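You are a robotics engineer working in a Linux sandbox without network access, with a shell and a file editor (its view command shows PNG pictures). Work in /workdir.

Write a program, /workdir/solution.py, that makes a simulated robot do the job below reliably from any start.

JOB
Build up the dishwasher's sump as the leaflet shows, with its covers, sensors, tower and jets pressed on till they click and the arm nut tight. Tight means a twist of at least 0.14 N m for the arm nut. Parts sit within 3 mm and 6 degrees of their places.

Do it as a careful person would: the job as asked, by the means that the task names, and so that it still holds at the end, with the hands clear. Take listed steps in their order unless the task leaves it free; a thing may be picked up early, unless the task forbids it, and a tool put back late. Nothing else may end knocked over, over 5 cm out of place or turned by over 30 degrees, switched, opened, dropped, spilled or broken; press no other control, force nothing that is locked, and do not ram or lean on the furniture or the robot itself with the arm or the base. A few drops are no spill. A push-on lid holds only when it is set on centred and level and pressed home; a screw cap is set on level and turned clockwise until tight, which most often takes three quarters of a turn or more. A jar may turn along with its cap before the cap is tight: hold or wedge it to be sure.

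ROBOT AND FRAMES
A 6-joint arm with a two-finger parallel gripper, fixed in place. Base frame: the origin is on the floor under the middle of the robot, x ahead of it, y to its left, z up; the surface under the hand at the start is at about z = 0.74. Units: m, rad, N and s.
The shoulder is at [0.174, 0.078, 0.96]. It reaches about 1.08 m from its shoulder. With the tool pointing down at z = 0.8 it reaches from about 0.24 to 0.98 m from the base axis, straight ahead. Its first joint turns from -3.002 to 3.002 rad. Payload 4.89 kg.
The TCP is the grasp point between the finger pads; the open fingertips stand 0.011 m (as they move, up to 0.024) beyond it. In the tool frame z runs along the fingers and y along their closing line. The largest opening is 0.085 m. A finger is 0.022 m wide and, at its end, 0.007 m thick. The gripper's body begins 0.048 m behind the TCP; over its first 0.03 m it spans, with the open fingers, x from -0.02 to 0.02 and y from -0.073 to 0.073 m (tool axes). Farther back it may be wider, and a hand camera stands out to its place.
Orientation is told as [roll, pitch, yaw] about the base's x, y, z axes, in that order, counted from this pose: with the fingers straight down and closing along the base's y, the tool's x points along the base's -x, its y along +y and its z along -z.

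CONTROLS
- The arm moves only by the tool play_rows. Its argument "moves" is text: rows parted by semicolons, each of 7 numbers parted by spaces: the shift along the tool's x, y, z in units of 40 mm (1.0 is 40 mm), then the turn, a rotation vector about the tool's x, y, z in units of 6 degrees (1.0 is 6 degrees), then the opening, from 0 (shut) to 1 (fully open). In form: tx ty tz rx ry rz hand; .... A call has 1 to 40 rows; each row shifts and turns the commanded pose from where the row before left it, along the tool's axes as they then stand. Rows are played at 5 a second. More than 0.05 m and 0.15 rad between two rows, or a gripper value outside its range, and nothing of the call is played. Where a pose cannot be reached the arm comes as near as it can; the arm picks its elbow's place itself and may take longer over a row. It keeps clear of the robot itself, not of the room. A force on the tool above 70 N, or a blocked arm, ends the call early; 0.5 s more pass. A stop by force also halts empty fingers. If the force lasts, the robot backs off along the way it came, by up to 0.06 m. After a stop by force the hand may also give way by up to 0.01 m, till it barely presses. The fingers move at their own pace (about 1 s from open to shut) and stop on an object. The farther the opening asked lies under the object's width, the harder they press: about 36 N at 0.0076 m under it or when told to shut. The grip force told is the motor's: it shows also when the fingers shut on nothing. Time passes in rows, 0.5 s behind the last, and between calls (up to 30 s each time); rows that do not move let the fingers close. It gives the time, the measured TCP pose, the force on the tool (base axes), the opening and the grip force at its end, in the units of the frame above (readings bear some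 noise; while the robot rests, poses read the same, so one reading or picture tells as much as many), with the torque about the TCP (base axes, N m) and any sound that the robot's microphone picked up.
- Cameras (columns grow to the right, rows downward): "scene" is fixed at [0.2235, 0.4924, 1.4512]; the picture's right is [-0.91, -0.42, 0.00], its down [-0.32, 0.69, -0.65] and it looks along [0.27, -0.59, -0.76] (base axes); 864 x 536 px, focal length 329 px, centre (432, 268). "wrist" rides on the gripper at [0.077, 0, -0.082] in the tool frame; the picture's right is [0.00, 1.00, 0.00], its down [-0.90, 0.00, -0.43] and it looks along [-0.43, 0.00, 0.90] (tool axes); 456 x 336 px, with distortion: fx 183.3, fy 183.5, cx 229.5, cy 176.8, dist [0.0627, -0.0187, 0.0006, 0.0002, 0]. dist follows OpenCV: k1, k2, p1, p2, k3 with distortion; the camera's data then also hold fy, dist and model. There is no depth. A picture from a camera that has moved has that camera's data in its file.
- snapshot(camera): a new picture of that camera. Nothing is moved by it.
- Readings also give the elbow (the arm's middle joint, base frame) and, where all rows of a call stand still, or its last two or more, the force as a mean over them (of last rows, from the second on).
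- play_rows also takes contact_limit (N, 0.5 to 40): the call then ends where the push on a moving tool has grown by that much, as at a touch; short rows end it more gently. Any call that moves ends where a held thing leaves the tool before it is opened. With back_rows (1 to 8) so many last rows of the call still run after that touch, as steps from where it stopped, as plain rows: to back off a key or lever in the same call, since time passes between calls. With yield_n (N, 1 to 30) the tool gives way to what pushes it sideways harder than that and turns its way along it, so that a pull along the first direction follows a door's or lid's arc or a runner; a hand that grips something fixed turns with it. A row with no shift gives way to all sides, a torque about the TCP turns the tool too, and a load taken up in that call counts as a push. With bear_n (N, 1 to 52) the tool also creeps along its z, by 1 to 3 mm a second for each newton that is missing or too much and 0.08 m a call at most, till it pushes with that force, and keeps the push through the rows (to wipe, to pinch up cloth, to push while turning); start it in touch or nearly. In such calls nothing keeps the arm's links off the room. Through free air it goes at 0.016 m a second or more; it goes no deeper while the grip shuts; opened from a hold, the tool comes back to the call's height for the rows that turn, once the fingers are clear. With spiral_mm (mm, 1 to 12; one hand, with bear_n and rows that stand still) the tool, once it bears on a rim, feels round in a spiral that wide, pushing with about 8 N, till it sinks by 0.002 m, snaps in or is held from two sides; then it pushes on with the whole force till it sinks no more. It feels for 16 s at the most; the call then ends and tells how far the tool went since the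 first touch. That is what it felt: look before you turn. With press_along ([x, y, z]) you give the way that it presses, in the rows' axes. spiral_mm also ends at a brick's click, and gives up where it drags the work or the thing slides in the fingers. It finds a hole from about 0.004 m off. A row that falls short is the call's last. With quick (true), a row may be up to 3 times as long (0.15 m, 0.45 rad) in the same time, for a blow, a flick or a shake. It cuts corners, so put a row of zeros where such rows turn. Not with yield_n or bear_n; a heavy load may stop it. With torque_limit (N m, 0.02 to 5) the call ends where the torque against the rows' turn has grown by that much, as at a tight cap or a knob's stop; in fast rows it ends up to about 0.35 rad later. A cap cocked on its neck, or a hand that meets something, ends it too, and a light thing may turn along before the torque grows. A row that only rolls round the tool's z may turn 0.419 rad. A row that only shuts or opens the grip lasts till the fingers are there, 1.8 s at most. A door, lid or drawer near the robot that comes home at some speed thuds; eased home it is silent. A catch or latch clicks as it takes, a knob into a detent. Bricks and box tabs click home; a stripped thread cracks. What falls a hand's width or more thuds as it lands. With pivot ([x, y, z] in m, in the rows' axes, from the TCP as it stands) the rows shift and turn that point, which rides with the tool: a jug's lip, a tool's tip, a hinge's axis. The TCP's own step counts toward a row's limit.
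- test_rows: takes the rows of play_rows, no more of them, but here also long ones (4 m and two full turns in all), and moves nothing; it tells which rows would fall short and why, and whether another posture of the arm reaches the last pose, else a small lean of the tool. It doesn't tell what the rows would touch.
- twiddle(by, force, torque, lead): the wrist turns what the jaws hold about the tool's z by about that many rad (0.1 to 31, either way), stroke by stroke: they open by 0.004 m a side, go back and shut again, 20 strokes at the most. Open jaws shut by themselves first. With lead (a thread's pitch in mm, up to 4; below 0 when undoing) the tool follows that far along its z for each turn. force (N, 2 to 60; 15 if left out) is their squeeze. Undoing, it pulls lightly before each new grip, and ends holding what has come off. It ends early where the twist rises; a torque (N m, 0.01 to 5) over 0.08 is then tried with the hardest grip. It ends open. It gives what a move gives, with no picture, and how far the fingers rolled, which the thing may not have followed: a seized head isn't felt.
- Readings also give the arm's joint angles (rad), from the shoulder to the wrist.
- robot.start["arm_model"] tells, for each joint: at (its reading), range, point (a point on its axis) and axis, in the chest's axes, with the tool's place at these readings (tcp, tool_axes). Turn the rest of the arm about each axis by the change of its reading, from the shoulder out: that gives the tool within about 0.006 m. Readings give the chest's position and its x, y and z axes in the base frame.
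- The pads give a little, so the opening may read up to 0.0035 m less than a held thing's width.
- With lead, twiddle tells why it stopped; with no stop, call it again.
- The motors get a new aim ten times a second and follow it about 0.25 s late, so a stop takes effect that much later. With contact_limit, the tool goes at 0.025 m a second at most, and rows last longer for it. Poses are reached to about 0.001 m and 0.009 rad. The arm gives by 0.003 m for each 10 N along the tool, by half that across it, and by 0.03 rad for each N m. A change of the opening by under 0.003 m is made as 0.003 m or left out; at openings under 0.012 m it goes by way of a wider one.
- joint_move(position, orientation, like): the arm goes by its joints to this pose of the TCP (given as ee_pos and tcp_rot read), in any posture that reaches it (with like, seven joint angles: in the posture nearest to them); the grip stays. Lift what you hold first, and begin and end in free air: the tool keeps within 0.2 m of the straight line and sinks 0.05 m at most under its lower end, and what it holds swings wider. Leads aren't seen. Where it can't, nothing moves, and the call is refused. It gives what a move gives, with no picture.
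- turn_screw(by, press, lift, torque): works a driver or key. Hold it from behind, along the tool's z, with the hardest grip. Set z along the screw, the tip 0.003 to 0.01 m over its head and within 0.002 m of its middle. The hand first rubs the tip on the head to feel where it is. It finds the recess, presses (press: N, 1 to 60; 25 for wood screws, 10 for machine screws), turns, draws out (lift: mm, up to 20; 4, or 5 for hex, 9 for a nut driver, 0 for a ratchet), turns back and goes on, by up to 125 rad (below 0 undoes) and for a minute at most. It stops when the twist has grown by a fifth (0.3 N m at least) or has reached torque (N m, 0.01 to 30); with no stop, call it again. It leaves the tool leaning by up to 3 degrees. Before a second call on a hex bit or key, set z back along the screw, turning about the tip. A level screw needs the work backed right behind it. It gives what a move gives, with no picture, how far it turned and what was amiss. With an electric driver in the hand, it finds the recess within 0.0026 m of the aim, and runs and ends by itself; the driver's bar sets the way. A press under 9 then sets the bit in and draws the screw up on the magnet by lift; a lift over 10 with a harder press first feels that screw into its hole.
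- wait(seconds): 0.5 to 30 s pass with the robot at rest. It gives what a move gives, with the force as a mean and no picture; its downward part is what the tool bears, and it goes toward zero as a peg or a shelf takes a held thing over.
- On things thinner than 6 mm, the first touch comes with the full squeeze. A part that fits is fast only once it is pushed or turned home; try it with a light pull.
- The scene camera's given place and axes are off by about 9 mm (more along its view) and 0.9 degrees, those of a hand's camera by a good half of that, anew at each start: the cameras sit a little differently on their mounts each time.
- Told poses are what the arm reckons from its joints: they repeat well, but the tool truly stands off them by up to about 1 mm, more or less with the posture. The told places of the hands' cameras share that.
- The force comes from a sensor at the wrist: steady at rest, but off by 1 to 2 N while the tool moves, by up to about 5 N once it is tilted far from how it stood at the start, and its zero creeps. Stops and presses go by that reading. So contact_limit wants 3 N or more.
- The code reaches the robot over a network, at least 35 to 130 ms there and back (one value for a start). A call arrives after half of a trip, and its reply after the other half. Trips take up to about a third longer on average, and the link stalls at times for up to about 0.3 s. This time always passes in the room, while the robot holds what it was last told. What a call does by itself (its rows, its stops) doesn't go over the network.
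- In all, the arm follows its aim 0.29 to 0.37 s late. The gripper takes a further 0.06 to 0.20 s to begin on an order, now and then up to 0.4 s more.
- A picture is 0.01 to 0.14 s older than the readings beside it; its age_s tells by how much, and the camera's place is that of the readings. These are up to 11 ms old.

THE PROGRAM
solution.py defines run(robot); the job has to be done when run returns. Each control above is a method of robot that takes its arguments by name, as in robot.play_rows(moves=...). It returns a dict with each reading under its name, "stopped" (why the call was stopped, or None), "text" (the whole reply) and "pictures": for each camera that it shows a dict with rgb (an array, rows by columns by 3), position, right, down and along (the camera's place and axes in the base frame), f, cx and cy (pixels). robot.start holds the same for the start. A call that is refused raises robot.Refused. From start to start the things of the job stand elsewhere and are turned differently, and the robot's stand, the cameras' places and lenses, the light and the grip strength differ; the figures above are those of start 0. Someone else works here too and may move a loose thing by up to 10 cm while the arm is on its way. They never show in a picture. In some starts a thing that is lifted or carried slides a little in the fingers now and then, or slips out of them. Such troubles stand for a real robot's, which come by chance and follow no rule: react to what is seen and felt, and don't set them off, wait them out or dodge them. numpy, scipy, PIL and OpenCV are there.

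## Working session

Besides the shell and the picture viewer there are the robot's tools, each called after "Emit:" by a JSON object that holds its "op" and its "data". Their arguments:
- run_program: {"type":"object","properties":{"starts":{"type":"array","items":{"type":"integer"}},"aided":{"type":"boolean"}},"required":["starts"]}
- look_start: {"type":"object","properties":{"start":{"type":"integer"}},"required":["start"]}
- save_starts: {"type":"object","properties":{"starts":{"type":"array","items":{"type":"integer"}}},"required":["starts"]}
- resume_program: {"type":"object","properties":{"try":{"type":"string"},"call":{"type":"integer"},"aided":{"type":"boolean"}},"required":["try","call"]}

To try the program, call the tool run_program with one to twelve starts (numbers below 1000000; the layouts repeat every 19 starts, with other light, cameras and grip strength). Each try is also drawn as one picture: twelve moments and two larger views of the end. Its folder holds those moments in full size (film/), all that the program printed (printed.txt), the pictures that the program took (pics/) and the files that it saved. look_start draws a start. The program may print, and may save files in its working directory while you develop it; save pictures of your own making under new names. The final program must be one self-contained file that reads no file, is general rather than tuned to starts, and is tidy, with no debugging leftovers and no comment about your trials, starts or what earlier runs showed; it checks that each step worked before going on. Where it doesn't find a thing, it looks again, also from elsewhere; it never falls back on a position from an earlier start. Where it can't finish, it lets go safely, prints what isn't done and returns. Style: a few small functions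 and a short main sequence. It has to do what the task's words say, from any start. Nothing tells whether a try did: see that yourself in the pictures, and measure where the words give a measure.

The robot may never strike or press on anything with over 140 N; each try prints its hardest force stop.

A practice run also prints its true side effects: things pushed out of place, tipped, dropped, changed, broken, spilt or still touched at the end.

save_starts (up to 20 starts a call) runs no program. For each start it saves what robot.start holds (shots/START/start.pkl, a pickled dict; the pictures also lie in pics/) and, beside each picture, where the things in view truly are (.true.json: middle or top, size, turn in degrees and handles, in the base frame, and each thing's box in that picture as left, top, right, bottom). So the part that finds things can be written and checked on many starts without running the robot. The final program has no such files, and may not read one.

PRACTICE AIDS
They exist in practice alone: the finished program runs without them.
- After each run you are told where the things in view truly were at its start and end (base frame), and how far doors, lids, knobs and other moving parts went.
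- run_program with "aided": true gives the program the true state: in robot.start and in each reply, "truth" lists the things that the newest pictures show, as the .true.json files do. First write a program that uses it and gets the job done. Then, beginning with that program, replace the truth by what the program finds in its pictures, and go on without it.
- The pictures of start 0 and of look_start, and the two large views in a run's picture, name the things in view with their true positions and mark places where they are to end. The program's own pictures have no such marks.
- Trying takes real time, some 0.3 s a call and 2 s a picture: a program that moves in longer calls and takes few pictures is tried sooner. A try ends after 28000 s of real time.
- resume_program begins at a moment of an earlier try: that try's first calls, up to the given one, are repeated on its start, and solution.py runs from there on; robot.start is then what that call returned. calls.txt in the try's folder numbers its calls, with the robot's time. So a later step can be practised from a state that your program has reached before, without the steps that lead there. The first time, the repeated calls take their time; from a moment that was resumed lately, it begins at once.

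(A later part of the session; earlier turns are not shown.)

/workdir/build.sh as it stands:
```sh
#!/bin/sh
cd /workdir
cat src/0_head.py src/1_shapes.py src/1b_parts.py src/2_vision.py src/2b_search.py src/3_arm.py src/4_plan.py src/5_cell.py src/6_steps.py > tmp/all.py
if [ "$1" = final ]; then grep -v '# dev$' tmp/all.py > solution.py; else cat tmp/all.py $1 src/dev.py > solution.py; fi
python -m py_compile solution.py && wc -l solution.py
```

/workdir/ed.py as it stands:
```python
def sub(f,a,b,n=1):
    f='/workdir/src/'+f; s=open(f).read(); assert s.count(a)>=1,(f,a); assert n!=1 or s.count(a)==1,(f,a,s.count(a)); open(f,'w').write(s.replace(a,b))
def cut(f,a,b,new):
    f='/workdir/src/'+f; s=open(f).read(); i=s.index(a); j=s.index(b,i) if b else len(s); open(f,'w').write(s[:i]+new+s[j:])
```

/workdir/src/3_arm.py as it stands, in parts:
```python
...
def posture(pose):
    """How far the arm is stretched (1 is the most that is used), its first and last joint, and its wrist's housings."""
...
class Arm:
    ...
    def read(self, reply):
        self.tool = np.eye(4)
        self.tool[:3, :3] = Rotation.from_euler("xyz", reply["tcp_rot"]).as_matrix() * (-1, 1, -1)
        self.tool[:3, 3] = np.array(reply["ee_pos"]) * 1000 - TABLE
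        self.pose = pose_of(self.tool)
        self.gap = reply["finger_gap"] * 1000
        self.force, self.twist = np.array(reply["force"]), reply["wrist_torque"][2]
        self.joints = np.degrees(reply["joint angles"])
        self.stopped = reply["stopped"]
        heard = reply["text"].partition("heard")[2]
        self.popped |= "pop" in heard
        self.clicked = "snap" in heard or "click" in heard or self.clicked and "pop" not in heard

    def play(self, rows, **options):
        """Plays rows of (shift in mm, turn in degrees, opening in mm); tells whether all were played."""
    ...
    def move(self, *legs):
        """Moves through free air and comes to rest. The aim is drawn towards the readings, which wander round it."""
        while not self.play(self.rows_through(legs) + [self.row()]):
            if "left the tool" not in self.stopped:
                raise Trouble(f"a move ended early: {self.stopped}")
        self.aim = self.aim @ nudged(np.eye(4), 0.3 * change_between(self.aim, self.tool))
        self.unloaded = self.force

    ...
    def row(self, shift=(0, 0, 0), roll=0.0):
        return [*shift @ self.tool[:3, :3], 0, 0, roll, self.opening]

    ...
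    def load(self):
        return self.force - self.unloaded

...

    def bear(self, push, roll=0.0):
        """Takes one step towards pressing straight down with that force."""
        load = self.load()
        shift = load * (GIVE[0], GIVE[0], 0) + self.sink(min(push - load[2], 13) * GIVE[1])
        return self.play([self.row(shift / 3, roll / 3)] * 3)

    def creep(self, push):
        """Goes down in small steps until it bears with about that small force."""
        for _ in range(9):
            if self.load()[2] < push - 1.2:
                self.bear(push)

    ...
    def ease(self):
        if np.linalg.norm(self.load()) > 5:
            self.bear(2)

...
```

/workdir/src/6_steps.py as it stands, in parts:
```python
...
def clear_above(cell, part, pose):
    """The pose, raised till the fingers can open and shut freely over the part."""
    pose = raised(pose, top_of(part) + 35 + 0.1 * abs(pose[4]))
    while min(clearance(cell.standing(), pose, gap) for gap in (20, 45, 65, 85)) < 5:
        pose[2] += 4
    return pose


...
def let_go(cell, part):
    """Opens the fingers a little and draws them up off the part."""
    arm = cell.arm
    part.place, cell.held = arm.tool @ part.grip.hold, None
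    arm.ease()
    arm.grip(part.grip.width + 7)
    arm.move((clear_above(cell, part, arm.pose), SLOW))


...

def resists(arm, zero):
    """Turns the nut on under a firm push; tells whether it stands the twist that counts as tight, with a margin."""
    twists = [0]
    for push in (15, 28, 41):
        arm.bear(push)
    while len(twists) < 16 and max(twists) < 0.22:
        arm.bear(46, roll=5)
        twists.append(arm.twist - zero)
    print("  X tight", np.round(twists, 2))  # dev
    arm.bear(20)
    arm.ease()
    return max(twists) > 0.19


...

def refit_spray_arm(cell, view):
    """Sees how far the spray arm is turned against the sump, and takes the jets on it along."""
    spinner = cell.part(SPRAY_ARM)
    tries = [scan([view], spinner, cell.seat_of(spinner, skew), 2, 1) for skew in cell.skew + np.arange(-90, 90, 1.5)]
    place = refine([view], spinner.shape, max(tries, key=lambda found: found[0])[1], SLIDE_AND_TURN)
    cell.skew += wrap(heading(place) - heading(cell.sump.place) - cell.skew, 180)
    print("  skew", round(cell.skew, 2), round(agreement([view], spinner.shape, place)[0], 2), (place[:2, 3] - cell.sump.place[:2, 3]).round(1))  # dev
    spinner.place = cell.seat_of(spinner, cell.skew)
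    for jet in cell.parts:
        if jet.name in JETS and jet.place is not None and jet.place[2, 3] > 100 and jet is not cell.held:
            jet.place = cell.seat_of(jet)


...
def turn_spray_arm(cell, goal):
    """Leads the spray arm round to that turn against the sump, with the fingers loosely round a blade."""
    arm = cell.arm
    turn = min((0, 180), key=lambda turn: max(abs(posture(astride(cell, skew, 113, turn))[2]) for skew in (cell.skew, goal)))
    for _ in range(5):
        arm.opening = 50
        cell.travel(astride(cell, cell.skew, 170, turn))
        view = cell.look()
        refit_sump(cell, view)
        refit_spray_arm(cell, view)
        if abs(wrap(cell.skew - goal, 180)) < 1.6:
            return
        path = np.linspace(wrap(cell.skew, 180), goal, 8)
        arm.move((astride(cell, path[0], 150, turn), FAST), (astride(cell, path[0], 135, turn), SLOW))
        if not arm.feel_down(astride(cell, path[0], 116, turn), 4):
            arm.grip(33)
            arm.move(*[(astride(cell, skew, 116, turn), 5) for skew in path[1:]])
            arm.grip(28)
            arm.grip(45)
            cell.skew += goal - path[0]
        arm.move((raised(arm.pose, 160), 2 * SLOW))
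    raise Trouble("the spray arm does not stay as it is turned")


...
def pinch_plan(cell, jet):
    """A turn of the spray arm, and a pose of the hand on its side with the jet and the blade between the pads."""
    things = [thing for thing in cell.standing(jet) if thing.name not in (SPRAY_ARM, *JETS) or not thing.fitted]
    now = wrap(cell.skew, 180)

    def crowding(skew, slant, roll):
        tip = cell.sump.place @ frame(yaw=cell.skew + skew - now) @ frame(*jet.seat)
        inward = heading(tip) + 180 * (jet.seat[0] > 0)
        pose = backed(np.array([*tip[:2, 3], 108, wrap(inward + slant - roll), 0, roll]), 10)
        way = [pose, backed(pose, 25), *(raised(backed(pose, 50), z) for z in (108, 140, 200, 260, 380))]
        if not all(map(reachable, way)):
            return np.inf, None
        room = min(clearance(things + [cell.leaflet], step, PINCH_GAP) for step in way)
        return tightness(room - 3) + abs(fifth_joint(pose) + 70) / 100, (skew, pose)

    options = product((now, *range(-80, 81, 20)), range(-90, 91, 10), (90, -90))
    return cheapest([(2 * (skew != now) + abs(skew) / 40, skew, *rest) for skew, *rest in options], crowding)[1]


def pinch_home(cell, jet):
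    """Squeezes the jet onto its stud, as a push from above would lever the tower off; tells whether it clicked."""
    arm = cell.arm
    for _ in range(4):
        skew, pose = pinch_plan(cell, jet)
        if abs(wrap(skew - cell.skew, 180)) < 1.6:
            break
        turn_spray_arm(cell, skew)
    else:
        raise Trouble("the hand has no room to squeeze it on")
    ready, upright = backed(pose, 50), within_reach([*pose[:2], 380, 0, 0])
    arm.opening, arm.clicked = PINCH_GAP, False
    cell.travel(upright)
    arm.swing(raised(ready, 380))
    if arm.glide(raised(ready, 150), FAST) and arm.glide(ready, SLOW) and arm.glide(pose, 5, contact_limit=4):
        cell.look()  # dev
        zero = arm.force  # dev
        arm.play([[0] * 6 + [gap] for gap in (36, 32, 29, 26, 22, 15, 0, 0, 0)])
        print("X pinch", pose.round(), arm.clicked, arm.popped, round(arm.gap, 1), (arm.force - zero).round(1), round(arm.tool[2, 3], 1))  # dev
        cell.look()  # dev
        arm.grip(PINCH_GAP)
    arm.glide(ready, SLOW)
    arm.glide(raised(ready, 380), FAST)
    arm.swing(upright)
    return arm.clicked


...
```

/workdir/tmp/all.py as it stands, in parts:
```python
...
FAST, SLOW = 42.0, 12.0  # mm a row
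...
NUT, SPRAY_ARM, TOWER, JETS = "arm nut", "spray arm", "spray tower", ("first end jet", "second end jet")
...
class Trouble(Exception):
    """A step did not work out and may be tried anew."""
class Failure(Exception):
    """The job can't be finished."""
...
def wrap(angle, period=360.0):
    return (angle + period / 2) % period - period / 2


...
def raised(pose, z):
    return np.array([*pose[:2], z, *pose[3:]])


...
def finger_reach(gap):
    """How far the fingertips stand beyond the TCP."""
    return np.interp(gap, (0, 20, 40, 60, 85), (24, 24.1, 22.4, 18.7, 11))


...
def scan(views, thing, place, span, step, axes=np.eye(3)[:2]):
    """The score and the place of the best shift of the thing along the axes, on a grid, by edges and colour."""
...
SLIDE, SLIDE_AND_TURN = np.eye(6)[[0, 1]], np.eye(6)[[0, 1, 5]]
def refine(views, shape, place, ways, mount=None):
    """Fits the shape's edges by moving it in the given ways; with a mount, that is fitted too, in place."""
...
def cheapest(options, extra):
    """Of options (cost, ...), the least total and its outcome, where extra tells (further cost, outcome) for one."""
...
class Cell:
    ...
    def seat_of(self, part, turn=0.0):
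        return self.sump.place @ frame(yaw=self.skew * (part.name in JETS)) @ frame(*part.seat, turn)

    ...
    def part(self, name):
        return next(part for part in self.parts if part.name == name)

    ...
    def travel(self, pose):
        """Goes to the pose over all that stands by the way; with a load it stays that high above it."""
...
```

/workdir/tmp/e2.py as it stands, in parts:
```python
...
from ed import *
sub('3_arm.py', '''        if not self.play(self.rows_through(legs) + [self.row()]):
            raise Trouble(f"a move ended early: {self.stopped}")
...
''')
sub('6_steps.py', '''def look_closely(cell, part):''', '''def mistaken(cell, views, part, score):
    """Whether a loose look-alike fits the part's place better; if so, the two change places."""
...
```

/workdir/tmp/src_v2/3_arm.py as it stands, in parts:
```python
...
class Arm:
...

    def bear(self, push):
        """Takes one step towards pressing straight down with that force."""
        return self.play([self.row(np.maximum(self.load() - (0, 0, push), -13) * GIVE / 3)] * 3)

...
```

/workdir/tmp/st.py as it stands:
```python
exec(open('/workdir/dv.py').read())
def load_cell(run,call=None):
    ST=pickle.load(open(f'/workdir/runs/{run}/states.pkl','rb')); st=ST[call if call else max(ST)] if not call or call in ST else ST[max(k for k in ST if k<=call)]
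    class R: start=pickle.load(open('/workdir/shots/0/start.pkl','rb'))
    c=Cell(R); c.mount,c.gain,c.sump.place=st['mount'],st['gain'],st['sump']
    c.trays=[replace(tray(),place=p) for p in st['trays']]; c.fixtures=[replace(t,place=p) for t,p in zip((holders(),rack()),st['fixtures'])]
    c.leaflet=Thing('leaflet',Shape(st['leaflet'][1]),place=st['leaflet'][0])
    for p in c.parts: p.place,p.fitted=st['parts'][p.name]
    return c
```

```bash
cd /workdir && python - <<'E'
from ed import *
cut('6_steps.py','def resists(arm, zero):','def refit_spray_arm','''def stalls(arm):
    """Turns the nut on under a firm push; tells whether it stops the hand with well over the twist that counts as tight."""
    for limit in (0.22, 0.26):
        for push in (15, 28, 41, 47):
            arm.bear(push)
        turned_on = arm.play([arm.row(roll=8)] * 5, bear_n=48, torque_limit=limit)
        print("  X tight", limit, turned_on, arm.load().round(1), arm.popped)  # dev
        if turned_on or "torque" not in arm.stopped:
            arm.bear(20)
            arm.ease()
            return False
    return True


def tighten(cell):
    """Spins the nut tight under the fingertips, as a grip would lever the tower off. One that slides on is not fitted."""
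    arm, nut = cell.arm, cell.part(NUT)
    reach, push, sunk = finger_reach(12) + nut.shape.height, 6, np.inf
    pose = np.array([*nut.place[:2, 3], nut.place[2, 3] + reach + 15, 0, 0])
    pose[3], arm.opening = posture(pose)[1] + 160, 12
    cell.travel(pose)
    for _ in range(18):
        arm.move((raised(pose, nut.place[2, 3] + reach + 2.5), 3))
        arm.creep(4)
        run_down = sunk < 0.6 and nut.place[2, 3] < 113
        tight = run_down and stalls(arm)
        if not run_down:
            arm.play([arm.row(roll=23)] * 13, bear_n=push)
        sunk = nut.place[2, 3] + reach - arm.pose[2]
        nut.place[2, 3] -= sunk
        nut.fitted, push = sunk < 4.5, min(push + 3 * (sunk < 0.6), 20)
        print("  X spin", round(nut.place[2, 3], 1), arm.load().round(1), push, arm.popped)  # dev
        if tight or not nut.fitted:
            nut.place[2, 3] = max(nut.place[2, 3], 110)
            return arm.move((clear_above(cell, nut, arm.pose), SLOW))
        arm.play([arm.row((0, 0, 5)), arm.row()] + [arm.row(roll=-23)] * int((arm.joints[-1] + 165) // 23))
    raise Failure("the nut does not come tight")


''')
sub('3_arm.py','self.force, self.twist = np.array(reply["force"]), reply["wrist_torque"][2]','self.force = np.array(reply["force"])')
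sub('3_arm.py','''    def bear(self, push, roll=0.0):''','''    def bear(self, push):''')
sub('3_arm.py','return self.play([self.row(shift / 3, roll / 3)] * 3)','return self.play([self.row(shift / 3)] * 3)')
sub('6_steps.py','''    tries = [scan([view], spinner, cell.seat_of(spinner, skew), 2, 1) for skew in cell.skew + np.arange(-90, 90, 1.5)]
    place = refine([view], spinner.shape, max(tries, key=lambda found: found[0])[1], SLIDE_AND_TURN)
''','''    tries = {turn: scan([view], spinner, cell.seat_of(spinner, cell.skew + turn), 2, 1) for turn in np.arange(-90, 90, 1.5)}
    likeliest = max(tries, key=lambda turn: tries[turn][0] - 0.045 * (abs(turn) > 6))
    place = refine([view], spinner.shape, tries[likeliest][1], SLIDE_AND_TURN)
''')
sub('6_steps.py','''    arm = cell.arm
    turn = min((0, 180)''','''    arm, aim = cell.arm, goal
    turn = min((0, 180)''')
sub('6_steps.py','''    for _ in range(5):
        arm.opening = 50''','''    for attempt in range(5):
        arm.opening = 50''')
sub('6_steps.py','''        if abs(wrap(cell.skew - goal, 180)) < 1.6:
            return
        path = np.linspace(wrap(cell.skew, 180), goal, 8)
''','''        off = wrap(cell.skew - goal, 180)
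        if abs(off) < 1 + 0.2 * attempt:
            return
        aim -= 0.7 * off * (attempt > 0 and abs(off) < 3)
        path = np.linspace(wrap(cell.skew, 180), aim, 8)
''')
sub('6_steps.py','''        skew, pose = pinch_plan(cell, jet)
        if abs(wrap(skew - cell.skew, 180)) < 1.6:
            break
        turn_spray_arm(cell, skew)
    else:
        raise Trouble("the hand has no room to squeeze it on")
''','''        skew, pose = pinch_plan(cell, jet)
        if abs(wrap(skew - cell.skew, 180)) < 2:
            break
        turn_spray_arm(cell, skew)
    else:
        raise Trouble("the spray arm does not stay as it is turned")
''')
sub('6_steps.py','''    return cheapest([(2 * (skew != now) + abs(skew) / 40, skew, *rest) for skew, *rest in options], crowding)[1]
''','''    cost, found = cheapest([(2 * (skew != now) + abs(skew) / 40, skew, *rest) for skew, *rest in options], crowding)
    if cost > 40:
        raise Trouble("the hand has no room to squeeze it on")
    return found
''')
E
grep -n "zero\|twist" src/*.py; grep -h "X pinch" runs/025_*/log.txt runs/021*/log.txt
```

```text
src/2_vision.py:46:        self.free = np.zeros(mixed.shape[:2], np.uint8)
src/2_vision.py:121:    total, count, inner = np.zeros(len(shifts)), 0, carry(place, thing.inner)
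src/2_vision.py:135:    return total.max() / (count + 8), nudged(place, np.append(shifts[total.argmax()] @ axes, np.zeros(3)))
src/2_vision.py:192:        change = np.zeros(rates.shape[1])
src/2_vision.py:224:    unknown = least_squares(misfit, np.zeros(9), loss="soft_l1").x
src/2b_search.py:47:    inside, outside = [np.zeros(3)], [np.zeros(1)]
src/2b_search.py:56:            mask = np.zeros_like(free)
src/4_plan.py:137:        for i in np.flatnonzero((abs(tools[:, 2, 1]) < 0.02) & (-46 < leans) & (leans < 61)):
src/5_cell.py:10:        self.mount, self.gain = np.zeros(6), np.ones(3)
src/6_steps.py:266:    """Turns the nut on under a firm push; tells whether it stops the hand with well over the twist that counts as tight."""
src/6_steps.py:392:        zero = arm.force  # dev
src/6_steps.py:394:        print("X pinch", pose.round(), arm.clicked, arm.popped, round(arm.gap, 1), (arm.force - zero).round(1), round(arm.tool[2, 3], 1))  # dev
X pinch [741. 158. 108. 114.   0. -90.] True False 26.4 [ 0.   0.  -0.9] 107.7
X pinch [682. 391. 108. -66.   0.  90.] True False 26.4 [-0.2  0.1 -0.7] 107.8
X pinch [613. 258. 108. 117.   0. -90.] True False 26.4 [-1.5 -0.1 -0.5] 107.5
X pinch [585. 499. 108. -74.   0.  90.] True False 26.4 [0.1 0.2 0. ] 108.6
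X pinch [666. 148. 108. 113.   0. -90.] True False 26.4 [-0.2  0.  -0.5] 108.1
X pinch [610. 381. 108. 114.   0. -90.] True False 26.7 [0.1 0.2 0.1] 107.8
X pinch [742. 181. 108. -49.   0.  90.] True False 26.8 [-0.3 -0.3  0. ] 108.3
X pinch [579. 366. 108. -59.   0.  90.] True False 26.8 [0.  0.1 0.2] 108.2
X pinch [526. 218. 108. -71.   0.  90.] True False 26.4 [ 0.8  0.3 -0.9] 107.4
X pinch [762. 125. 108.   9.   0.  90.] True False 26.4 [ 0.1  0.1 -0.3] 108.2
X pinch [663.  55. 108. -74.   0.  90.] True False 26.4 [-0.2  0.3 -0.6] 108.2
X pinch [640. 294. 108. 106.   0. -90.] True False 26.4 [-0.1 -0.1  0.2] 108.3
X pinch [661. 205. 108. -70.   0.  90.] True False 26.5 [-0.4  0.1 -0.8] 108.0
X pinch [619. 441. 108. -70.   0.  90.] True False 26.9 [ 0.5  0.2 -1.3] 107.6
X pinch [659. 202. 108. -66.   0.  90.] True False 26.5 [-0.1  0.2  0. ] 108.3
X pinch [605. 436. 108. 112.   0. -90.] True False 26.7 [-0.1 -0.1 -0.3] 107.7
X pinch [746. 158. 108. -64.   0.  90.] True False 26.5 [-0.1  0.3  0.1] 108.0
X pinch [683. 390. 108. 115.   0. -90.] True False 26.5 [ 0.2 -0.1  0. ] 108.2
X pinch [698. 115. 108. 114.   0. -90.] True False 26.9 [-0.2 -0.1 -1.5] 107.5
X pinch [640. 348. 108. -66.   0.  90.] True False 26.4 [-0.2  0.  -0.8] 108.1
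X pinch [613. 258. 108. -63.   0.  90.] True False 26.9 [-0.1  0.  -0.5] 108.6
X pinch [582. 497. 108. -73.   0.  90.] True False 26.3 [-0.1 -0.1  0.1] 108.1
X pinch [528. 218. 108. 108.   0. -90.] True False 26.8 [-0.8  0.1 -0.6] 107.9
X pinch [761. 123. 108.   8.   0.  90.] True False 26.8 [-0.1 -0.9 -1. ] 108.1
X pinch [733. 304. 108. -98.   0.  90.] True False 26.9 [ 0.2 -0.2 -0.2] 108.5
X pinch [741.  53. 108. 122.   0. -90.] True False 26.9 [-0.1 -0.3 -1. ] 107.8
X pinch [650. 210. 108. 112.   0. -90.] True False 26.4 [-0.3 -0.2 -0.7] 107.7
X pinch [640. 451. 108. -78.   0.  90.] True False 26.7 [-0.1  0.1 -0.6] 108.1
X pinch [611. 107. 108. 101.   0. -90.] True False 26.5 [-0.1  0.3 -0.6] 107.6
X pinch [607. 347. 108. -79.   0.  90.] True False 26.9 [-0.1  0.  -0.7] 107.7
X pinch [662. 163. 108. 111.   0. -90.] True False 26.3 [ 0.   0.3 -1.4] 107.7
X pinch [617. 399. 108. -69.   0.  90.] True False 26.6 [ 0.   0.3 -0.6] 108.0
X pinch [708. 210. 108. -70.   0.  90.] True False 26.8 [ 0.3  0.  -0.7] 108.6
X pinch [667. 447. 108. -70.   0.  90.] True False 26.8 [ 0.8  0.1 -1. ] 108.0
X pinch [633. 160. 108. 114.   0. -90.] True False 26.5 [-0.2  0.3 -1.5] 107.6
X pinch [575. 391. 108. 114.   0. -90.] True False 26.5 [ 0.2  0.1 -0.2] 107.8
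X pinch [705. 209. 108. -63.   0.  90.] True False 26.9 [-0.2 -0.5 -0.5] 108.0
X pinch [634. 438. 108. 117.   0. -90.] True False 26.9 [-0.5 -0.5 -0.1] 108.2
```

```bash
cd /workdir && cat > tmp/pp.py <<'E'
exec(open('/workdir/tmp/st.py').read())
import os
_c=cheapest
def cheapest(o,e):
    r=_c(o,e); print(round(r[0],1),end=' '); return r
for run in sorted(os.listdir('runs')):
    if run[:3] not in ('021','025') or 'X pinch' not in open(f'runs/{run}/log.txt').read(): continue
    c=load_cell(run); print(run,end=' ')
    for j in JETS: pinch_plan(c,c.part(j))
    print()
E
time python tmp/pp.py
```

```text
021_start39 0.1 2.6 
021_start41 0.2 2.6 
021_start42 0.1 2.9 
021_start45 0.0 3.5 
021_start47 0.5 0.5 
021_start49 0.0 2.9 
021_start52 0.0 2.9 
021_start53 0.1 2.7 
021_start54 0.0 2.8 
021_start55 0.2 2.7 
021_start56 0.1 2.7 
025_start58 0.1 2.7 
025_start61 0.0 2.9 
025_start62 0.2 2.7 
025_start63 3.8 0.0 
025_start64 0.0 3.5 
025_start65 0.2 2.7 
025_start67 0.0 2.8 
025_start69 0.1 2.8 
real	0m15.186s
user	0m15.256s
sys	0m0.088s
```

```bash
cd /workdir && ./build.sh && rm -rf tmp/src_v6 && cp -r src tmp/src_v6
```

```text
1749 solution.py
```

Emit:
{"op": "run_program", "data": {"starts": [60,81,82,83,84,85,86,87,88,89,90,91], "aided": true}}

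```text
start 60: the program ran to its end; ended at 770 s after 418 calls; force stops 0; side effects: none; picture: runs/027_start60/film.png
truly, at the start (base frame, m): dishwasher sump middle [0.697, 0.241, 0.767], turned -86.0 degrees; check valve middle [0.685, -0.259, 0.753], turned 163.0 degrees; drain rotor middle [0.78, 0.022, 0.758], turned -90.0 degrees; flood float middle [0.704, -0.03, 0.754], turned 58.0 degrees; diverter gear middle [0.868, -0.167, 0.748], turned -90.0 degrees; diverter disc middle [0.868, -0.095, 0.751], turned -90.0 degrees; fine filter middle [0.735, 0.535, 0.768], turned -90.0 degrees; flat screen middle [0.855, 0.49, 0.758], turned -90.0 degrees; coarse filter middle [0.745, 0.463, 0.766], turned 91.0 degrees; arm bearing middle [0.658, 0.547, 0.747], turned 106.0 degrees; short spray arm middle [0.76, 0.618, 0.755], turned 0.0 degrees; valve cap middle [0.813, -0.287, 0.75], turned -33.0 degrees; drain cover middle [0.78, -0.045, 0.754], turned -90.0 degrees; float stop middle [0.726, -0.102, 0.751], turned -32.0 degrees; soil sensor middle [0.749, -0.242, 0.753], turned -18.0 degrees; heat probe middle [0.69, -0.085, 0.751], turned 169.0 degrees
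truly, at the end (base frame, m): dishwasher sump middle [0.697, 0.241, 0.767], turned -86.0 degrees; flood float middle [0.77, 0.21, 0.77], turned 61.0 degrees; fine filter middle [0.692, 0.316, 0.785], turned -85.0 degrees; flat screen middle [0.694, 0.284, 0.802], turned -86.0 degrees; coarse filter middle [0.692, 0.317, 0.805], turned 94.0 degrees; short spray arm middle [0.697, 0.242, 0.845], turned -85.0 degrees; valve cap middle [0.734, 0.143, 0.782], turned -29.0 degrees; drain cover middle [0.656, 0.15, 0.783], turned -86.0 degrees; float stop middle [0.77, 0.21, 0.792], turned -27.0 degrees; soil sensor middle [0.626, 0.231, 0.775], turned -13.0 degrees; heat probe middle [0.621, 0.296, 0.776], turned 170.0 degrees; spray tower middle [0.697, 0.241, 0.816], turned -88.0 degrees; arm nut middle [0.697, 0.241, 0.858], turned 161.0 degrees; end jet middle [0.706, 0.12, 0.855], turned -150.0 degrees; end jet middle [0.687, 0.363, 0.855], turned -84.0 degrees; blue valve tray middle [0.76, -0.07, 0.747], turned -90.0 degrees
sim 770 wall 4331 X pinch [638. 349. 108. 115.   0. -90.] True False 26.4 [-0.2  0.3 -0.1] 108.3
The sump is built up.

start 81: the program ran to its end; ended at 739 s after 380 calls; force stops 0; side effects: none; picture: runs/027_start81/film.png
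truly, at the start (base frame, m): dishwasher sump middle [0.668, 0.274, 0.767], turned -86.0 degrees; check valve middle [0.653, -0.173, 0.753], turned 13.0 degrees; drain rotor middle [0.73, 0.072, 0.758], turned -90.0 degrees; flood float middle [0.655, 0.065, 0.754], turned -90.0 degrees; diverter gear middle [0.771, -0.201, 0.744], turned 170.0 degrees; diverter disc middle [0.818, -0.045, 0.751], turned -90.0 degrees; fine filter middle [0.685, 0.585, 0.768], turned -90.0 degrees; flat screen middle [0.805, 0.54, 0.758], turned -90.0 degrees; coarse filter middle [0.685, 0.498, 0.766], turned -90.0 degrees; arm bearing middle [0.592, 0.6, 0.747], turned -90.0 degrees; short spray arm middle [0.71, 0.668, 0.755], turned 0.0 degrees; valve cap middle [0.717, -0.202, 0.75], turned 85.0 degrees; drain cover middle [0.73, -0.03, 0.754], turned 9.0 degrees; float stop middle [0.709, -0.133, 0.751], turned -56.0 degrees; soil sensor middle [0.608, -0.162, 0.753], turned -22.0 degrees; heat probe middle [0.639, -0.23, 0.747], turned -42.0 degrees
truly, at the end (base frame, m): dishwasher sump middle [0.668, 0.274, 0.767], turned -86.0 degrees; flood float middle [0.74, 0.243, 0.77], turned -86.0 degrees; fine filter middle [0.663, 0.349, 0.785], turned -86.0 degrees; flat screen middle [0.665, 0.316, 0.802], turned -86.0 degrees; coarse filter middle [0.663, 0.348, 0.805], turned -86.0 degrees; short spray arm middle [0.667, 0.274, 0.845], turned -85.0 degrees; valve cap middle [0.704, 0.176, 0.782], turned 89.0 degrees; drain cover middle [0.626, 0.183, 0.783], turned -3.0 degrees; float stop middle [0.74, 0.242, 0.792], turned -68.0 degrees; soil sensor middle [0.596, 0.264, 0.775], turned -18.0 degrees; heat probe middle [0.592, 0.328, 0.776], turned -51.0 degrees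; spray tower middle [0.668, 0.274, 0.816], turned -88.0 degrees; arm nut middle [0.668, 0.274, 0.858], turned -37.0 degrees; end jet middle [0.657, 0.396, 0.855], turned -167.0 degrees; end jet middle [0.677, 0.152, 0.855], turned -88.0 degrees; blue valve tray middle [0.71, -0.02, 0.747], turned -90.0 degrees
sim 739 wall 4143 X pinch [611. 381. 108. -67.   0.  90.] True False 26.9 [ 0.   0.  -0.8] 108.2
The sump is built up.

start 82: the program ran to its end; ended at 850 s after 442 calls; force stops 0; side effects: none; picture: runs/027_start82/film.png
truly, at the start (base frame, m): dishwasher sump middle [0.668, 0.279, 0.767], turned 12.0 degrees; check valve middle [0.78, -0.06, 0.757], turned -90.0 degrees; drain rotor middle [0.78, 0.072, 0.758], turned -90.0 degrees; flood float middle [0.654, 0.052, 0.754], turned 175.0 degrees; diverter gear middle [0.868, -0.117, 0.748], turned -90.0 degrees; diverter disc middle [0.868, -0.045, 0.751], turned -90.0 degrees; fine filter middle [0.735, 0.585, 0.768], turned -90.0 degrees; flat screen middle [0.855, 0.54, 0.758], turned -90.0 degrees; coarse filter middle [0.735, 0.498, 0.766], turned -90.0 degrees; arm bearing middle [0.626, 0.589, 0.747], turned -46.0 degrees; short spray arm middle [0.76, 0.668, 0.755], turned 0.0 degrees; valve cap middle [0.753, -0.114, 0.754], turned -40.0 degrees; drain cover middle [0.78, 0.005, 0.754], turned -90.0 degrees; float stop middle [0.67, -0.046, 0.751], turned 81.0 degrees; soil sensor middle [0.689, -0.109, 0.757], turned 54.0 degrees; heat probe middle [0.815, -0.241, 0.747], turned -146.0 degrees
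truly, at the end (base frame, m): dishwasher sump middle [0.668, 0.279, 0.767], turned 12.0 degrees; flood float middle [0.69, 0.355, 0.77], turned 172.0 degrees; fine filter middle [0.594, 0.264, 0.785], turned -92.0 degrees; flat screen middle [0.626, 0.271, 0.802], turned 11.0 degrees; coarse filter middle [0.594, 0.265, 0.805], turned 13.0 degrees; short spray arm middle [0.668, 0.279, 0.845], turned 12.0 degrees; valve cap middle [0.76, 0.329, 0.782], turned -42.0 degrees; drain cover middle [0.764, 0.25, 0.783], turned -93.0 degrees; float stop middle [0.689, 0.355, 0.792], turned 77.0 degrees; soil sensor middle [0.688, 0.21, 0.775], turned 52.0 degrees; heat probe middle [0.625, 0.196, 0.776], turned -137.0 degrees; arm nut middle [0.668, 0.279, 0.858], turned 41.0 degrees; end jet middle [0.787, 0.305, 0.855], turned 66.0 degrees; end jet middle [0.549, 0.254, 0.855], turned -32.0 degrees; sump leaflet middle [1.032, 0.356, 0.873], turned -92.0 degrees; blue filter tray middle [0.76, 0.58, 0.746], turned -90.0 degrees
sim 850 wall 4914 X pinch [580. 368. 108. -58.   0.  90.] True False 26.4 [ 0.   0.2 -0.6] 107.8
The sump is built up.

start 83: the program ran to its end; ended at 847 s after 428 calls; force stops 0; side effects: none; picture: runs/027_start83/film.png
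truly, at the start (base frame, m): dishwasher sump middle [0.655, 0.197, 0.767], turned 168.0 degrees; check valve middle [0.857, -0.307, 0.753], turned 171.0 degrees; drain rotor middle [0.78, -0.028, 0.758], turned -90.0 degrees; flood float middle [0.705, -0.035, 0.754], turned -90.0 degrees; diverter gear middle [0.868, -0.217, 0.748], turned -90.0 degrees; diverter disc middle [0.868, -0.145, 0.751], turned -90.0 degrees; fine filter middle [0.766, 0.491, 0.768], turned -91.0 degrees; flat screen middle [0.855, 0.44, 0.758], turned -90.0 degrees; coarse filter middle [0.735, 0.398, 0.766], turned -90.0 degrees; arm bearing middle [0.642, 0.5, 0.747], turned -90.0 degrees; short spray arm middle [0.76, 0.568, 0.755], turned 0.0 degrees; valve cap middle [0.669, -0.284, 0.75], turned 29.0 degrees; drain cover middle [0.78, -0.095, 0.754], turned -90.0 degrees; float stop middle [0.718, -0.202, 0.751], turned 109.0 degrees; soil sensor middle [0.665, -0.169, 0.757], turned 54.0 degrees; heat probe middle [0.726, -0.15, 0.751], turned 28.0 degrees
truly, at the end (base frame, m): dishwasher sump middle [0.655, 0.197, 0.767], turned 168.0 degrees; flood float middle [0.605, 0.135, 0.77], turned -87.0 degrees; fine filter middle [0.729, 0.181, 0.785], turned -88.0 degrees; flat screen middle [0.698, 0.188, 0.802], turned 169.0 degrees; coarse filter middle [0.729, 0.181, 0.805], turned 168.0 degrees; short spray arm middle [0.656, 0.197, 0.845], turned -12.0 degrees; valve cap middle [0.551, 0.188, 0.782], turned 32.0 degrees; drain cover middle [0.579, 0.262, 0.783], turned -87.0 degrees; float stop middle [0.606, 0.136, 0.792], turned 115.0 degrees; soil sensor middle [0.665, 0.269, 0.775], turned 54.0 degrees; heat probe middle [0.729, 0.255, 0.776], turned -27.0 degrees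; spray tower middle [0.655, 0.197, 0.816], turned -88.0 degrees; arm nut middle [0.655, 0.197, 0.858], turned 140.0 degrees; end jet middle [0.536, 0.221, 0.855], turned 104.0 degrees; end jet middle [0.775, 0.172, 0.855], turned -87.0 degrees; blue filter tray middle [0.76, 0.48, 0.746], turned -90.0 degrees
sim 847 wall 4677 X pinch [760. 122. 108.   8.   0.  90.] True False 26.2 [-0.3  0.   0.1] 107.8
The sump is built up.

start 84: the program ran to its end; ended at 761 s after 413 calls; force stops 0; side effects: none; picture: runs/027_start84/film.png
truly, at the start (base frame, m): dishwasher sump middle [0.682, 0.179, 0.767], turned -94.0 degrees; check valve middle [0.82, -0.295, 0.753], turned -81.0 degrees; drain rotor middle [0.772, -0.013, 0.758], turned -31.0 degrees; flood float middle [0.705, -0.035, 0.754], turned -90.0 degrees; diverter gear middle [0.868, -0.217, 0.748], turned -90.0 degrees; diverter disc middle [0.868, -0.145, 0.751], turned -90.0 degrees; fine filter middle [0.735, 0.485, 0.768], turned -90.0 degrees; flat screen middle [0.855, 0.44, 0.758], turned -90.0 degrees; coarse filter middle [0.762, 0.388, 0.766], turned 80.0 degrees; arm bearing middle [0.66, 0.472, 0.747], turned -62.0 degrees; short spray arm middle [0.76, 0.568, 0.755], turned 0.0 degrees; valve cap middle [0.695, -0.277, 0.75], turned 78.0 degrees; drain cover middle [0.78, -0.095, 0.754], turned -90.0 degrees; float stop middle [0.86, -0.327, 0.747], turned -21.0 degrees; soil sensor middle [0.74, -0.148, 0.757], turned 72.0 degrees; heat probe middle [0.706, -0.338, 0.747], turned -137.0 degrees
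truly, at the end (base frame, m): dishwasher sump middle [0.682, 0.179, 0.767], turned -94.0 degrees; flood float middle [0.75, 0.138, 0.77], turned -94.0 degrees; fine filter middle [0.688, 0.255, 0.785], turned -94.0 degrees; flat screen middle [0.686, 0.223, 0.802], turned -94.0 degrees; coarse filter middle [0.688, 0.256, 0.805], turned 86.0 degrees; short spray arm middle [0.682, 0.18, 0.845], turned 86.0 degrees; valve cap middle [0.705, 0.077, 0.782], turned 89.0 degrees; drain cover middle [0.628, 0.095, 0.783], turned -94.0 degrees; float stop middle [0.749, 0.138, 0.792], turned -25.0 degrees; soil sensor middle [0.61, 0.18, 0.775], turned 68.0 degrees; heat probe middle [0.615, 0.244, 0.776], turned -138.0 degrees; spray tower middle [0.682, 0.179, 0.816], turned -96.0 degrees; arm nut middle [0.682, 0.179, 0.858], turned 79.0 degrees; end jet middle [0.69, 0.301, 0.855], turned -94.0 degrees; end jet middle [0.674, 0.058, 0.855], turned -93.0 degrees; blue valve tray middle [0.76, -0.12, 0.747], turned -90.0 degrees
sim 761 wall 4323 X pinch [640. 295. 108. -74.   0.  90.] True False 26.5 [-0.3 -0.1 -0.4] 107.6
The sump is built up.

start 85: the program ran to its end; ended at 748 s after 372 calls; force stops 0; side effects: none; picture: runs/027_start85/film.png
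truly, at the start (base frame, m): dishwasher sump middle [0.746, 0.18, 0.767], turned 91.0 degrees; check valve middle [0.819, -0.191, 0.757], turned 5.0 degrees; drain rotor middle [0.842, -0.006, 0.758], turned 114.0 degrees; flood float middle [0.719, -0.014, 0.754], turned -174.0 degrees; diverter gear middle [0.918, -0.217, 0.748], turned -90.0 degrees; diverter disc middle [0.918, -0.145, 0.751], turned -90.0 degrees; fine filter middle [0.775, 0.484, 0.768], turned -90.0 degrees; flat screen middle [0.895, 0.44, 0.758], turned -90.0 degrees; coarse filter middle [0.776, 0.397, 0.766], turned -90.0 degrees; arm bearing middle [0.837, 0.378, 0.747], turned -11.0 degrees; short spray arm middle [0.8, 0.568, 0.755], turned 0.0 degrees; valve cap middle [0.788, -0.317, 0.75], turned -132.0 degrees; drain cover middle [0.83, -0.095, 0.754], turned -90.0 degrees; float stop middle [0.711, -0.186, 0.751], turned 84.0 degrees; soil sensor middle [0.89, -0.346, 0.753], turned -114.0 degrees; heat probe middle [0.72, -0.232, 0.751], turned 29.0 degrees
truly, at the end (base frame, m): dishwasher sump middle [0.746, 0.18, 0.767], turned 91.0 degrees; flood float middle [0.674, 0.215, 0.77], turned -167.0 degrees; fine filter middle [0.747, 0.104, 0.785], turned -89.0 degrees; flat screen middle [0.746, 0.138, 0.802], turned 91.0 degrees; coarse filter middle [0.747, 0.105, 0.805], turned -89.0 degrees; short spray arm middle [0.745, 0.181, 0.845], turned 91.0 degrees; valve cap middle [0.714, 0.28, 0.782], turned -132.0 degrees; drain cover middle [0.792, 0.269, 0.783], turned -89.0 degrees; float stop middle [0.675, 0.215, 0.792], turned 84.0 degrees; soil sensor middle [0.818, 0.187, 0.775], turned -114.0 degrees; heat probe middle [0.819, 0.122, 0.776], turned -43.0 degrees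; spray tower middle [0.746, 0.18, 0.816], turned -91.0 degrees; arm nut middle [0.746, 0.18, 0.858], turned 104.0 degrees; end jet middle [0.748, 0.059, 0.855], turned -101.0 degrees; end jet middle [0.742, 0.303, 0.855], turned -89.0 degrees; blue filter tray middle [0.8, 0.48, 0.746], turned -90.0 degrees
sim 748 wall 4392 X pinch [739.  54. 108. -59.   0.  90.] True False 26.2 [ 1.   0.  -0.4] 107.8
The sump is built up.

start 86: the program ran to its end; ended at 1224 s after 489 calls; force stops 0; side effects: none; picture: runs/027_start86/film.png
truly, at the start (base frame, m): dishwasher sump middle [0.67, 0.33, 0.767], turned -90.0 degrees; check valve middle [0.705, -0.18, 0.753], turned 5.0 degrees; drain rotor middle [0.73, 0.122, 0.758], turned -90.0 degrees; flood float middle [0.624, 0.091, 0.754], turned 114.0 degrees; diverter gear middle [0.818, -0.067, 0.748], turned -90.0 degrees; diverter disc middle [0.818, 0.005, 0.751], turned -90.0 degrees; fine filter middle [0.672, 0.636, 0.768], turned -123.0 degrees; flat screen middle [0.805, 0.59, 0.758], turned -90.0 degrees; coarse filter middle [0.685, 0.548, 0.766], turned -90.0 degrees; arm bearing middle [0.592, 0.65, 0.747], turned -90.0 degrees; short spray arm middle [0.71, 0.718, 0.755], turned 0.0 degrees; valve cap middle [0.628, -0.19, 0.75], turned -137.0 degrees; drain cover middle [0.713, 0.039, 0.754], turned 131.0 degrees; float stop middle [0.735, -0.089, 0.751], turned -109.0 degrees; soil sensor middle [0.78, -0.168, 0.753], turned 57.0 degrees; heat probe middle [0.63, -0.125, 0.747], turned 41.0 degrees
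truly, at the end (base frame, m): dishwasher sump middle [0.67, 0.33, 0.767], turned -90.0 degrees; flood float middle [0.74, 0.294, 0.77], turned 108.0 degrees; fine filter middle [0.671, 0.407, 0.785], turned -124.0 degrees; flat screen middle [0.671, 0.374, 0.802], turned -90.0 degrees; coarse filter middle [0.671, 0.408, 0.805], turned -90.0 degrees; short spray arm middle [0.669, 0.33, 0.845], turned 91.0 degrees; valve cap middle [0.7, 0.23, 0.782], turned -137.0 degrees; drain cover middle [0.622, 0.242, 0.783], turned 132.0 degrees; float stop middle [0.74, 0.294, 0.792], turned -109.0 degrees; soil sensor middle [0.598, 0.325, 0.775], turned 57.0 degrees; heat probe middle [0.598, 0.39, 0.776], turned 42.0 degrees; spray tower middle [0.67, 0.33, 0.816], turned -92.0 degrees; arm nut middle [0.67, 0.33, 0.858], turned 143.0 degrees; end jet middle [0.668, 0.452, 0.855], turned -163.0 degrees; end jet middle [0.671, 0.208, 0.855], turned -95.0 degrees; blue valve tray middle [0.71, 0.03, 0.747], turned -90.0 degrees
sim 1224 wall 6706 X pinch [619. 442. 108. -70.   0.  90.] True False 26.8 [-0.1 -0.5 -1.1] 108.4
The sump is built up.

start 87: the program ran to its end; ended at 820 s after 421 calls; force stops 0; side effects: none; picture: runs/027_start87/film.png
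truly, at the start (base frame, m): dishwasher sump middle [0.675, 0.335, 0.767], turned -98.0 degrees; check valve middle [0.71, 0.057, 0.757], turned -105.0 degrees; drain rotor middle [0.779, 0.137, 0.758], turned -109.0 degrees; flood float middle [0.72, 0.123, 0.754], turned 33.0 degrees; diverter gear middle [0.868, -0.067, 0.748], turned -90.0 degrees; diverter disc middle [0.868, 0.005, 0.751], turned -90.0 degrees; fine filter middle [0.735, 0.635, 0.768], turned -90.0 degrees; flat screen middle [0.855, 0.59, 0.758], turned -90.0 degrees; coarse filter middle [0.735, 0.548, 0.766], turned -90.0 degrees; arm bearing middle [0.667, 0.629, 0.747], turned -36.0 degrees; short spray arm middle [0.76, 0.718, 0.755], turned 0.0 degrees; valve cap middle [0.661, -0.009, 0.754], turned 39.0 degrees; drain cover middle [0.78, 0.055, 0.754], turned -90.0 degrees; float stop middle [0.886, -0.157, 0.747], turned 138.0 degrees; soil sensor middle [0.724, -0.172, 0.753], turned 13.0 degrees; heat probe middle [0.73, -0.009, 0.751], turned 60.0 degrees
truly, at the end (base frame, m): dishwasher sump middle [0.675, 0.335, 0.767], turned -98.0 degrees; flood float middle [0.74, 0.29, 0.77], turned 39.0 degrees; flat screen middle [0.68, 0.377, 0.802], turned -97.0 degrees; coarse filter middle [0.684, 0.41, 0.805], turned -97.0 degrees; short spray arm middle [0.674, 0.335, 0.845], turned 83.0 degrees; valve cap middle [0.691, 0.232, 0.782], turned 46.0 degrees; drain cover middle [0.616, 0.254, 0.783], turned -83.0 degrees; float stop middle [0.739, 0.29, 0.792], turned 146.0 degrees; soil sensor middle [0.603, 0.34, 0.775], turned 21.0 degrees; heat probe middle [0.612, 0.404, 0.777], turned 68.0 degrees; spray tower middle [0.675, 0.335, 0.816], turned -85.0 degrees; arm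 nut middle [0.675, 0.335, 0.858], turned 25.0 degrees; end jet middle [0.66, 0.214, 0.855], turned 147.0 degrees; end jet middle [0.689, 0.457, 0.855], turned -98.0 degrees; blue valve tray middle [0.76, 0.03, 0.747], turned -90.0 degrees; sump leaflet middle [1.031, 0.365, 0.873], turned -92.0 degrees
sim 820 wall 4766 X pinch [640. 452. 108. -78.   0.  90.] True False 26.3 [ 0.4  0.4 -0.4] 108.4
The sump is built up.

start 88: the program ran to its end; ended at 806 s after 428 calls; force stops 0; side effects: none; picture: runs/027_start88/film.png
truly, at the start (base frame, m): dishwasher sump middle [0.66, 0.327, 0.767], turned -87.0 degrees; check valve middle [0.608, -0.181, 0.753], turned -131.0 degrees; drain rotor middle [0.715, 0.13, 0.758], turned 97.0 degrees; flood float middle [0.655, 0.115, 0.754], turned -90.0 degrees; diverter gear middle [0.818, -0.067, 0.748], turned -90.0 degrees; diverter disc middle [0.818, 0.005, 0.751], turned -90.0 degrees; fine filter middle [0.685, 0.635, 0.768], turned -90.0 degrees; flat screen middle [0.805, 0.59, 0.758], turned -90.0 degrees; coarse filter middle [0.685, 0.548, 0.766], turned -90.0 degrees; arm bearing middle [0.605, 0.545, 0.747], turned -68.0 degrees; short spray arm middle [0.71, 0.718, 0.755], turned 0.0 degrees; valve cap middle [0.685, -0.192, 0.75], turned -96.0 degrees; drain cover middle [0.721, 0.057, 0.754], turned 145.0 degrees; float stop middle [0.711, -0.012, 0.751], turned 107.0 degrees; soil sensor middle [0.799, -0.159, 0.753], turned -77.0 degrees; heat probe middle [0.743, -0.138, 0.747], turned -93.0 degrees
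truly, at the end (base frame, m): dishwasher sump middle [0.66, 0.327, 0.767], turned -87.0 degrees; flood float middle [0.732, 0.295, 0.77], turned -87.0 degrees; fine filter middle [0.656, 0.402, 0.785], turned -87.0 degrees; flat screen middle [0.657, 0.37, 0.802], turned -87.0 degrees; coarse filter middle [0.656, 0.403, 0.805], turned -87.0 degrees; short spray arm middle [0.659, 0.328, 0.845], turned 94.0 degrees; valve cap middle [0.695, 0.229, 0.782], turned -93.0 degrees; drain cover middle [0.616, 0.237, 0.783], turned 149.0 degrees; float stop middle [0.731, 0.295, 0.792], turned 109.0 degrees; soil sensor middle [0.588, 0.318, 0.775], turned -73.0 degrees; heat probe middle [0.585, 0.383, 0.776], turned -100.0 degrees; spray tower middle [0.66, 0.327, 0.816], turned -90.0 degrees; arm nut middle [0.66, 0.327, 0.858], turned -29.0 degrees; end jet middle [0.651, 0.449, 0.855], turned -161.0 degrees; end jet middle [0.667, 0.206, 0.855], turned -86.0 degrees; blue valve tray middle [0.71, 0.03, 0.747], turned -90.0 degrees
sim 806 wall 4638 X pinch [603. 435. 108. 113.   0. -90.] True False 26.4 [ 0.2 -0.1 -0.1] 108.3
The sump is built up.

start 89: the program ran to its end; ended at 786 s after 424 calls; force stops 0; side effects: none; picture: runs/027_start89/film.png
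truly, at the start (base frame, m): dishwasher sump middle [0.648, 0.277, 0.767], turned -90.0 degrees; check valve middle [0.682, -0.049, 0.757], turned -171.0 degrees; drain rotor middle [0.73, 0.072, 0.758], turned -90.0 degrees; flood float middle [0.672, 0.051, 0.754], turned 92.0 degrees; diverter gear middle [0.818, -0.117, 0.748], turned -90.0 degrees; diverter disc middle [0.818, -0.045, 0.751], turned -90.0 degrees; fine filter middle [0.709, 0.584, 0.768], turned -106.0 degrees; flat screen middle [0.805, 0.54, 0.758], turned -90.0 degrees; coarse filter middle [0.685, 0.498, 0.766], turned -90.0 degrees; arm bearing middle [0.612, 0.473, 0.747], turned -43.0 degrees; short spray arm middle [0.71, 0.668, 0.755], turned 0.0 degrees; valve cap middle [0.637, -0.231, 0.75], turned 148.0 degrees; drain cover middle [0.73, 0.005, 0.754], turned -90.0 degrees; float stop middle [0.732, -0.083, 0.751], turned 159.0 degrees; soil sensor middle [0.79, -0.188, 0.753], turned -111.0 degrees; heat probe middle [0.846, -0.211, 0.747], turned 44.0 degrees
truly, at the end (base frame, m): dishwasher sump middle [0.648, 0.277, 0.767], turned -90.0 degrees; flood float middle [0.718, 0.24, 0.77], turned 92.0 degrees; fine filter middle [0.649, 0.352, 0.785], turned -107.0 degrees; flat screen middle [0.649, 0.32, 0.802], turned -91.0 degrees; coarse filter middle [0.65, 0.353, 0.805], turned -91.0 degrees; short spray arm middle [0.648, 0.277, 0.845], turned 90.0 degrees; valve cap middle [0.678, 0.176, 0.782], turned 148.0 degrees; drain cover middle [0.6, 0.189, 0.783], turned -91.0 degrees; float stop middle [0.718, 0.24, 0.792], turned 158.0 degrees; soil sensor middle [0.576, 0.272, 0.775], turned -111.0 degrees; heat probe middle [0.576, 0.337, 0.777], turned 40.0 degrees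; arm nut middle [0.648, 0.277, 0.858], turned -57.0 degrees; end jet middle [0.647, 0.155, 0.855], turned -151.0 degrees; end jet middle [0.648, 0.399, 0.855], turned -89.0 degrees; blue valve tray middle [0.71, -0.02, 0.747], turned -90.0 degrees; sump leaflet middle [0.979, 0.335, 0.873], turned -91.0 degrees
sim 786 wall 4671 X pinch [599. 387. 108. 110.   0. -90.] True False 26.4 [-0.4  0.3 -0.4] 108.9
The sump is built up.

start 90: the program ran to its end; ended at 746 s after 399 calls; force stops 0; side effects: none; picture: runs/027_start90/film.png
truly, at the start (base frame, m): dishwasher sump middle [0.64, 0.229, 0.767], turned -99.0 degrees; check valve middle [0.62, -0.057, 0.757], turned 85.0 degrees; drain rotor middle [0.73, 0.022, 0.758], turned -90.0 degrees; flood float middle [0.661, 0.035, 0.754], turned 42.0 degrees; diverter gear middle [0.818, -0.167, 0.748], turned -90.0 degrees; diverter disc middle [0.818, -0.095, 0.751], turned -90.0 degrees; fine filter middle [0.703, 0.536, 0.768], turned 128.0 degrees; flat screen middle [0.805, 0.49, 0.758], turned -90.0 degrees; coarse filter middle [0.685, 0.448, 0.766], turned -90.0 degrees; arm bearing middle [0.576, 0.542, 0.747], turned -29.0 degrees; short spray arm middle [0.71, 0.618, 0.755], turned 0.0 degrees; valve cap middle [0.711, -0.13, 0.754], turned 135.0 degrees; drain cover middle [0.698, -0.065, 0.754], turned 115.0 degrees; float stop middle [0.714, -0.269, 0.747], turned 106.0 degrees; soil sensor middle [0.804, -0.245, 0.753], turned -103.0 degrees; heat probe middle [0.606, -0.128, 0.751], turned -45.0 degrees
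truly, at the end (base frame, m): dishwasher sump middle [0.64, 0.229, 0.767], turned -99.0 degrees; flood float middle [0.703, 0.181, 0.77], turned 47.0 degrees; fine filter middle [0.652, 0.304, 0.785], turned 134.0 degrees; flat screen middle [0.647, 0.271, 0.802], turned -99.0 degrees; coarse filter middle [0.652, 0.305, 0.805], turned -99.0 degrees; short spray arm middle [0.64, 0.229, 0.845], turned 81.0 degrees; valve cap middle [0.653, 0.125, 0.782], turned 141.0 degrees; drain cover middle [0.578, 0.15, 0.783], turned 121.0 degrees; float stop middle [0.703, 0.182, 0.792], turned 112.0 degrees; soil sensor middle [0.568, 0.235, 0.775], turned -112.0 degrees; heat probe middle [0.579, 0.299, 0.776], turned -84.0 degrees; spray tower middle [0.64, 0.229, 0.816], turned -101.0 degrees; arm nut middle [0.64, 0.229, 0.858], turned 107.0 degrees; end jet middle [0.658, 0.35, 0.855], turned -84.0 degrees; end jet middle [0.621, 0.109, 0.855], turned -98.0 degrees; blue valve tray middle [0.71, -0.07, 0.747], turned -90.0 degrees
sim 746 wall 4340 X pinch [609. 348. 108. -80.   0.  90.] True False 26.5 [0.2 0.2 0.3] 107.8
The sump is built up.

start 91: the program ran to its end; ended at 796 s after 407 calls; force stops 0; side effects: none; picture: runs/027_start91/film.png
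truly, at the start (base frame, m): dishwasher sump middle [0.669, 0.29, 0.767], turned -89.0 degrees; check valve middle [0.863, -0.226, 0.753], turned -82.0 degrees; drain rotor middle [0.776, 0.096, 0.758], turned 10.0 degrees; flood float middle [0.705, 0.065, 0.754], turned -90.0 degrees; diverter gear middle [0.868, -0.117, 0.748], turned -90.0 degrees; diverter disc middle [0.868, -0.045, 0.751], turned -90.0 degrees; fine filter middle [0.735, 0.585, 0.768], turned -90.0 degrees; flat screen middle [0.855, 0.54, 0.758], turned -90.0 degrees; coarse filter middle [0.735, 0.498, 0.766], turned -90.0 degrees; arm bearing middle [0.642, 0.6, 0.747], turned -90.0 degrees; short spray arm middle [0.76, 0.668, 0.755], turned 0.0 degrees; valve cap middle [0.747, -0.241, 0.75], turned -146.0 degrees; drain cover middle [0.78, 0.005, 0.754], turned -90.0 degrees; float stop middle [0.703, -0.177, 0.747], turned 131.0 degrees; soil sensor middle [0.762, -0.102, 0.757], turned 115.0 degrees; heat probe middle [0.695, -0.213, 0.747], turned 178.0 degrees
truly, at the end (base frame, m): dishwasher sump middle [0.669, 0.29, 0.767], turned -89.0 degrees; flood float middle [0.74, 0.255, 0.77], turned -89.0 degrees; flat screen middle [0.669, 0.332, 0.813], turned -90.0 degrees; coarse filter middle [0.669, 0.365, 0.805], turned -89.0 degrees; short spray arm middle [0.668, 0.29, 0.845], turned 92.0 degrees; valve cap middle [0.701, 0.19, 0.782], turned -144.0 degrees; drain cover middle [0.623, 0.201, 0.783], turned -89.0 degrees; float stop middle [0.74, 0.255, 0.792], turned 130.0 degrees; soil sensor middle [0.597, 0.283, 0.775], turned 117.0 degrees; heat probe middle [0.596, 0.348, 0.776], turned -179.0 degrees; spray tower middle [0.669, 0.29, 0.816], turned -90.0 degrees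; arm nut middle [0.669, 0.29, 0.858], turned -46.0 degrees; end jet middle [0.673, 0.168, 0.855], turned 157.0 degrees; end jet middle [0.664, 0.412, 0.855], turned -88.0 degrees; blue valve tray middle [0.76, -0.02, 0.747], turned -90.0 degrees; sump leaflet middle [1.029, 0.263, 0.873], turned -91.0 degrees
sim 796 wall 4888 X pinch [616. 400. 108. -69.   0.  90.] True False 26.5 [ 0.2 -0.1 -0.7] 108.1
The sump is built up.
```

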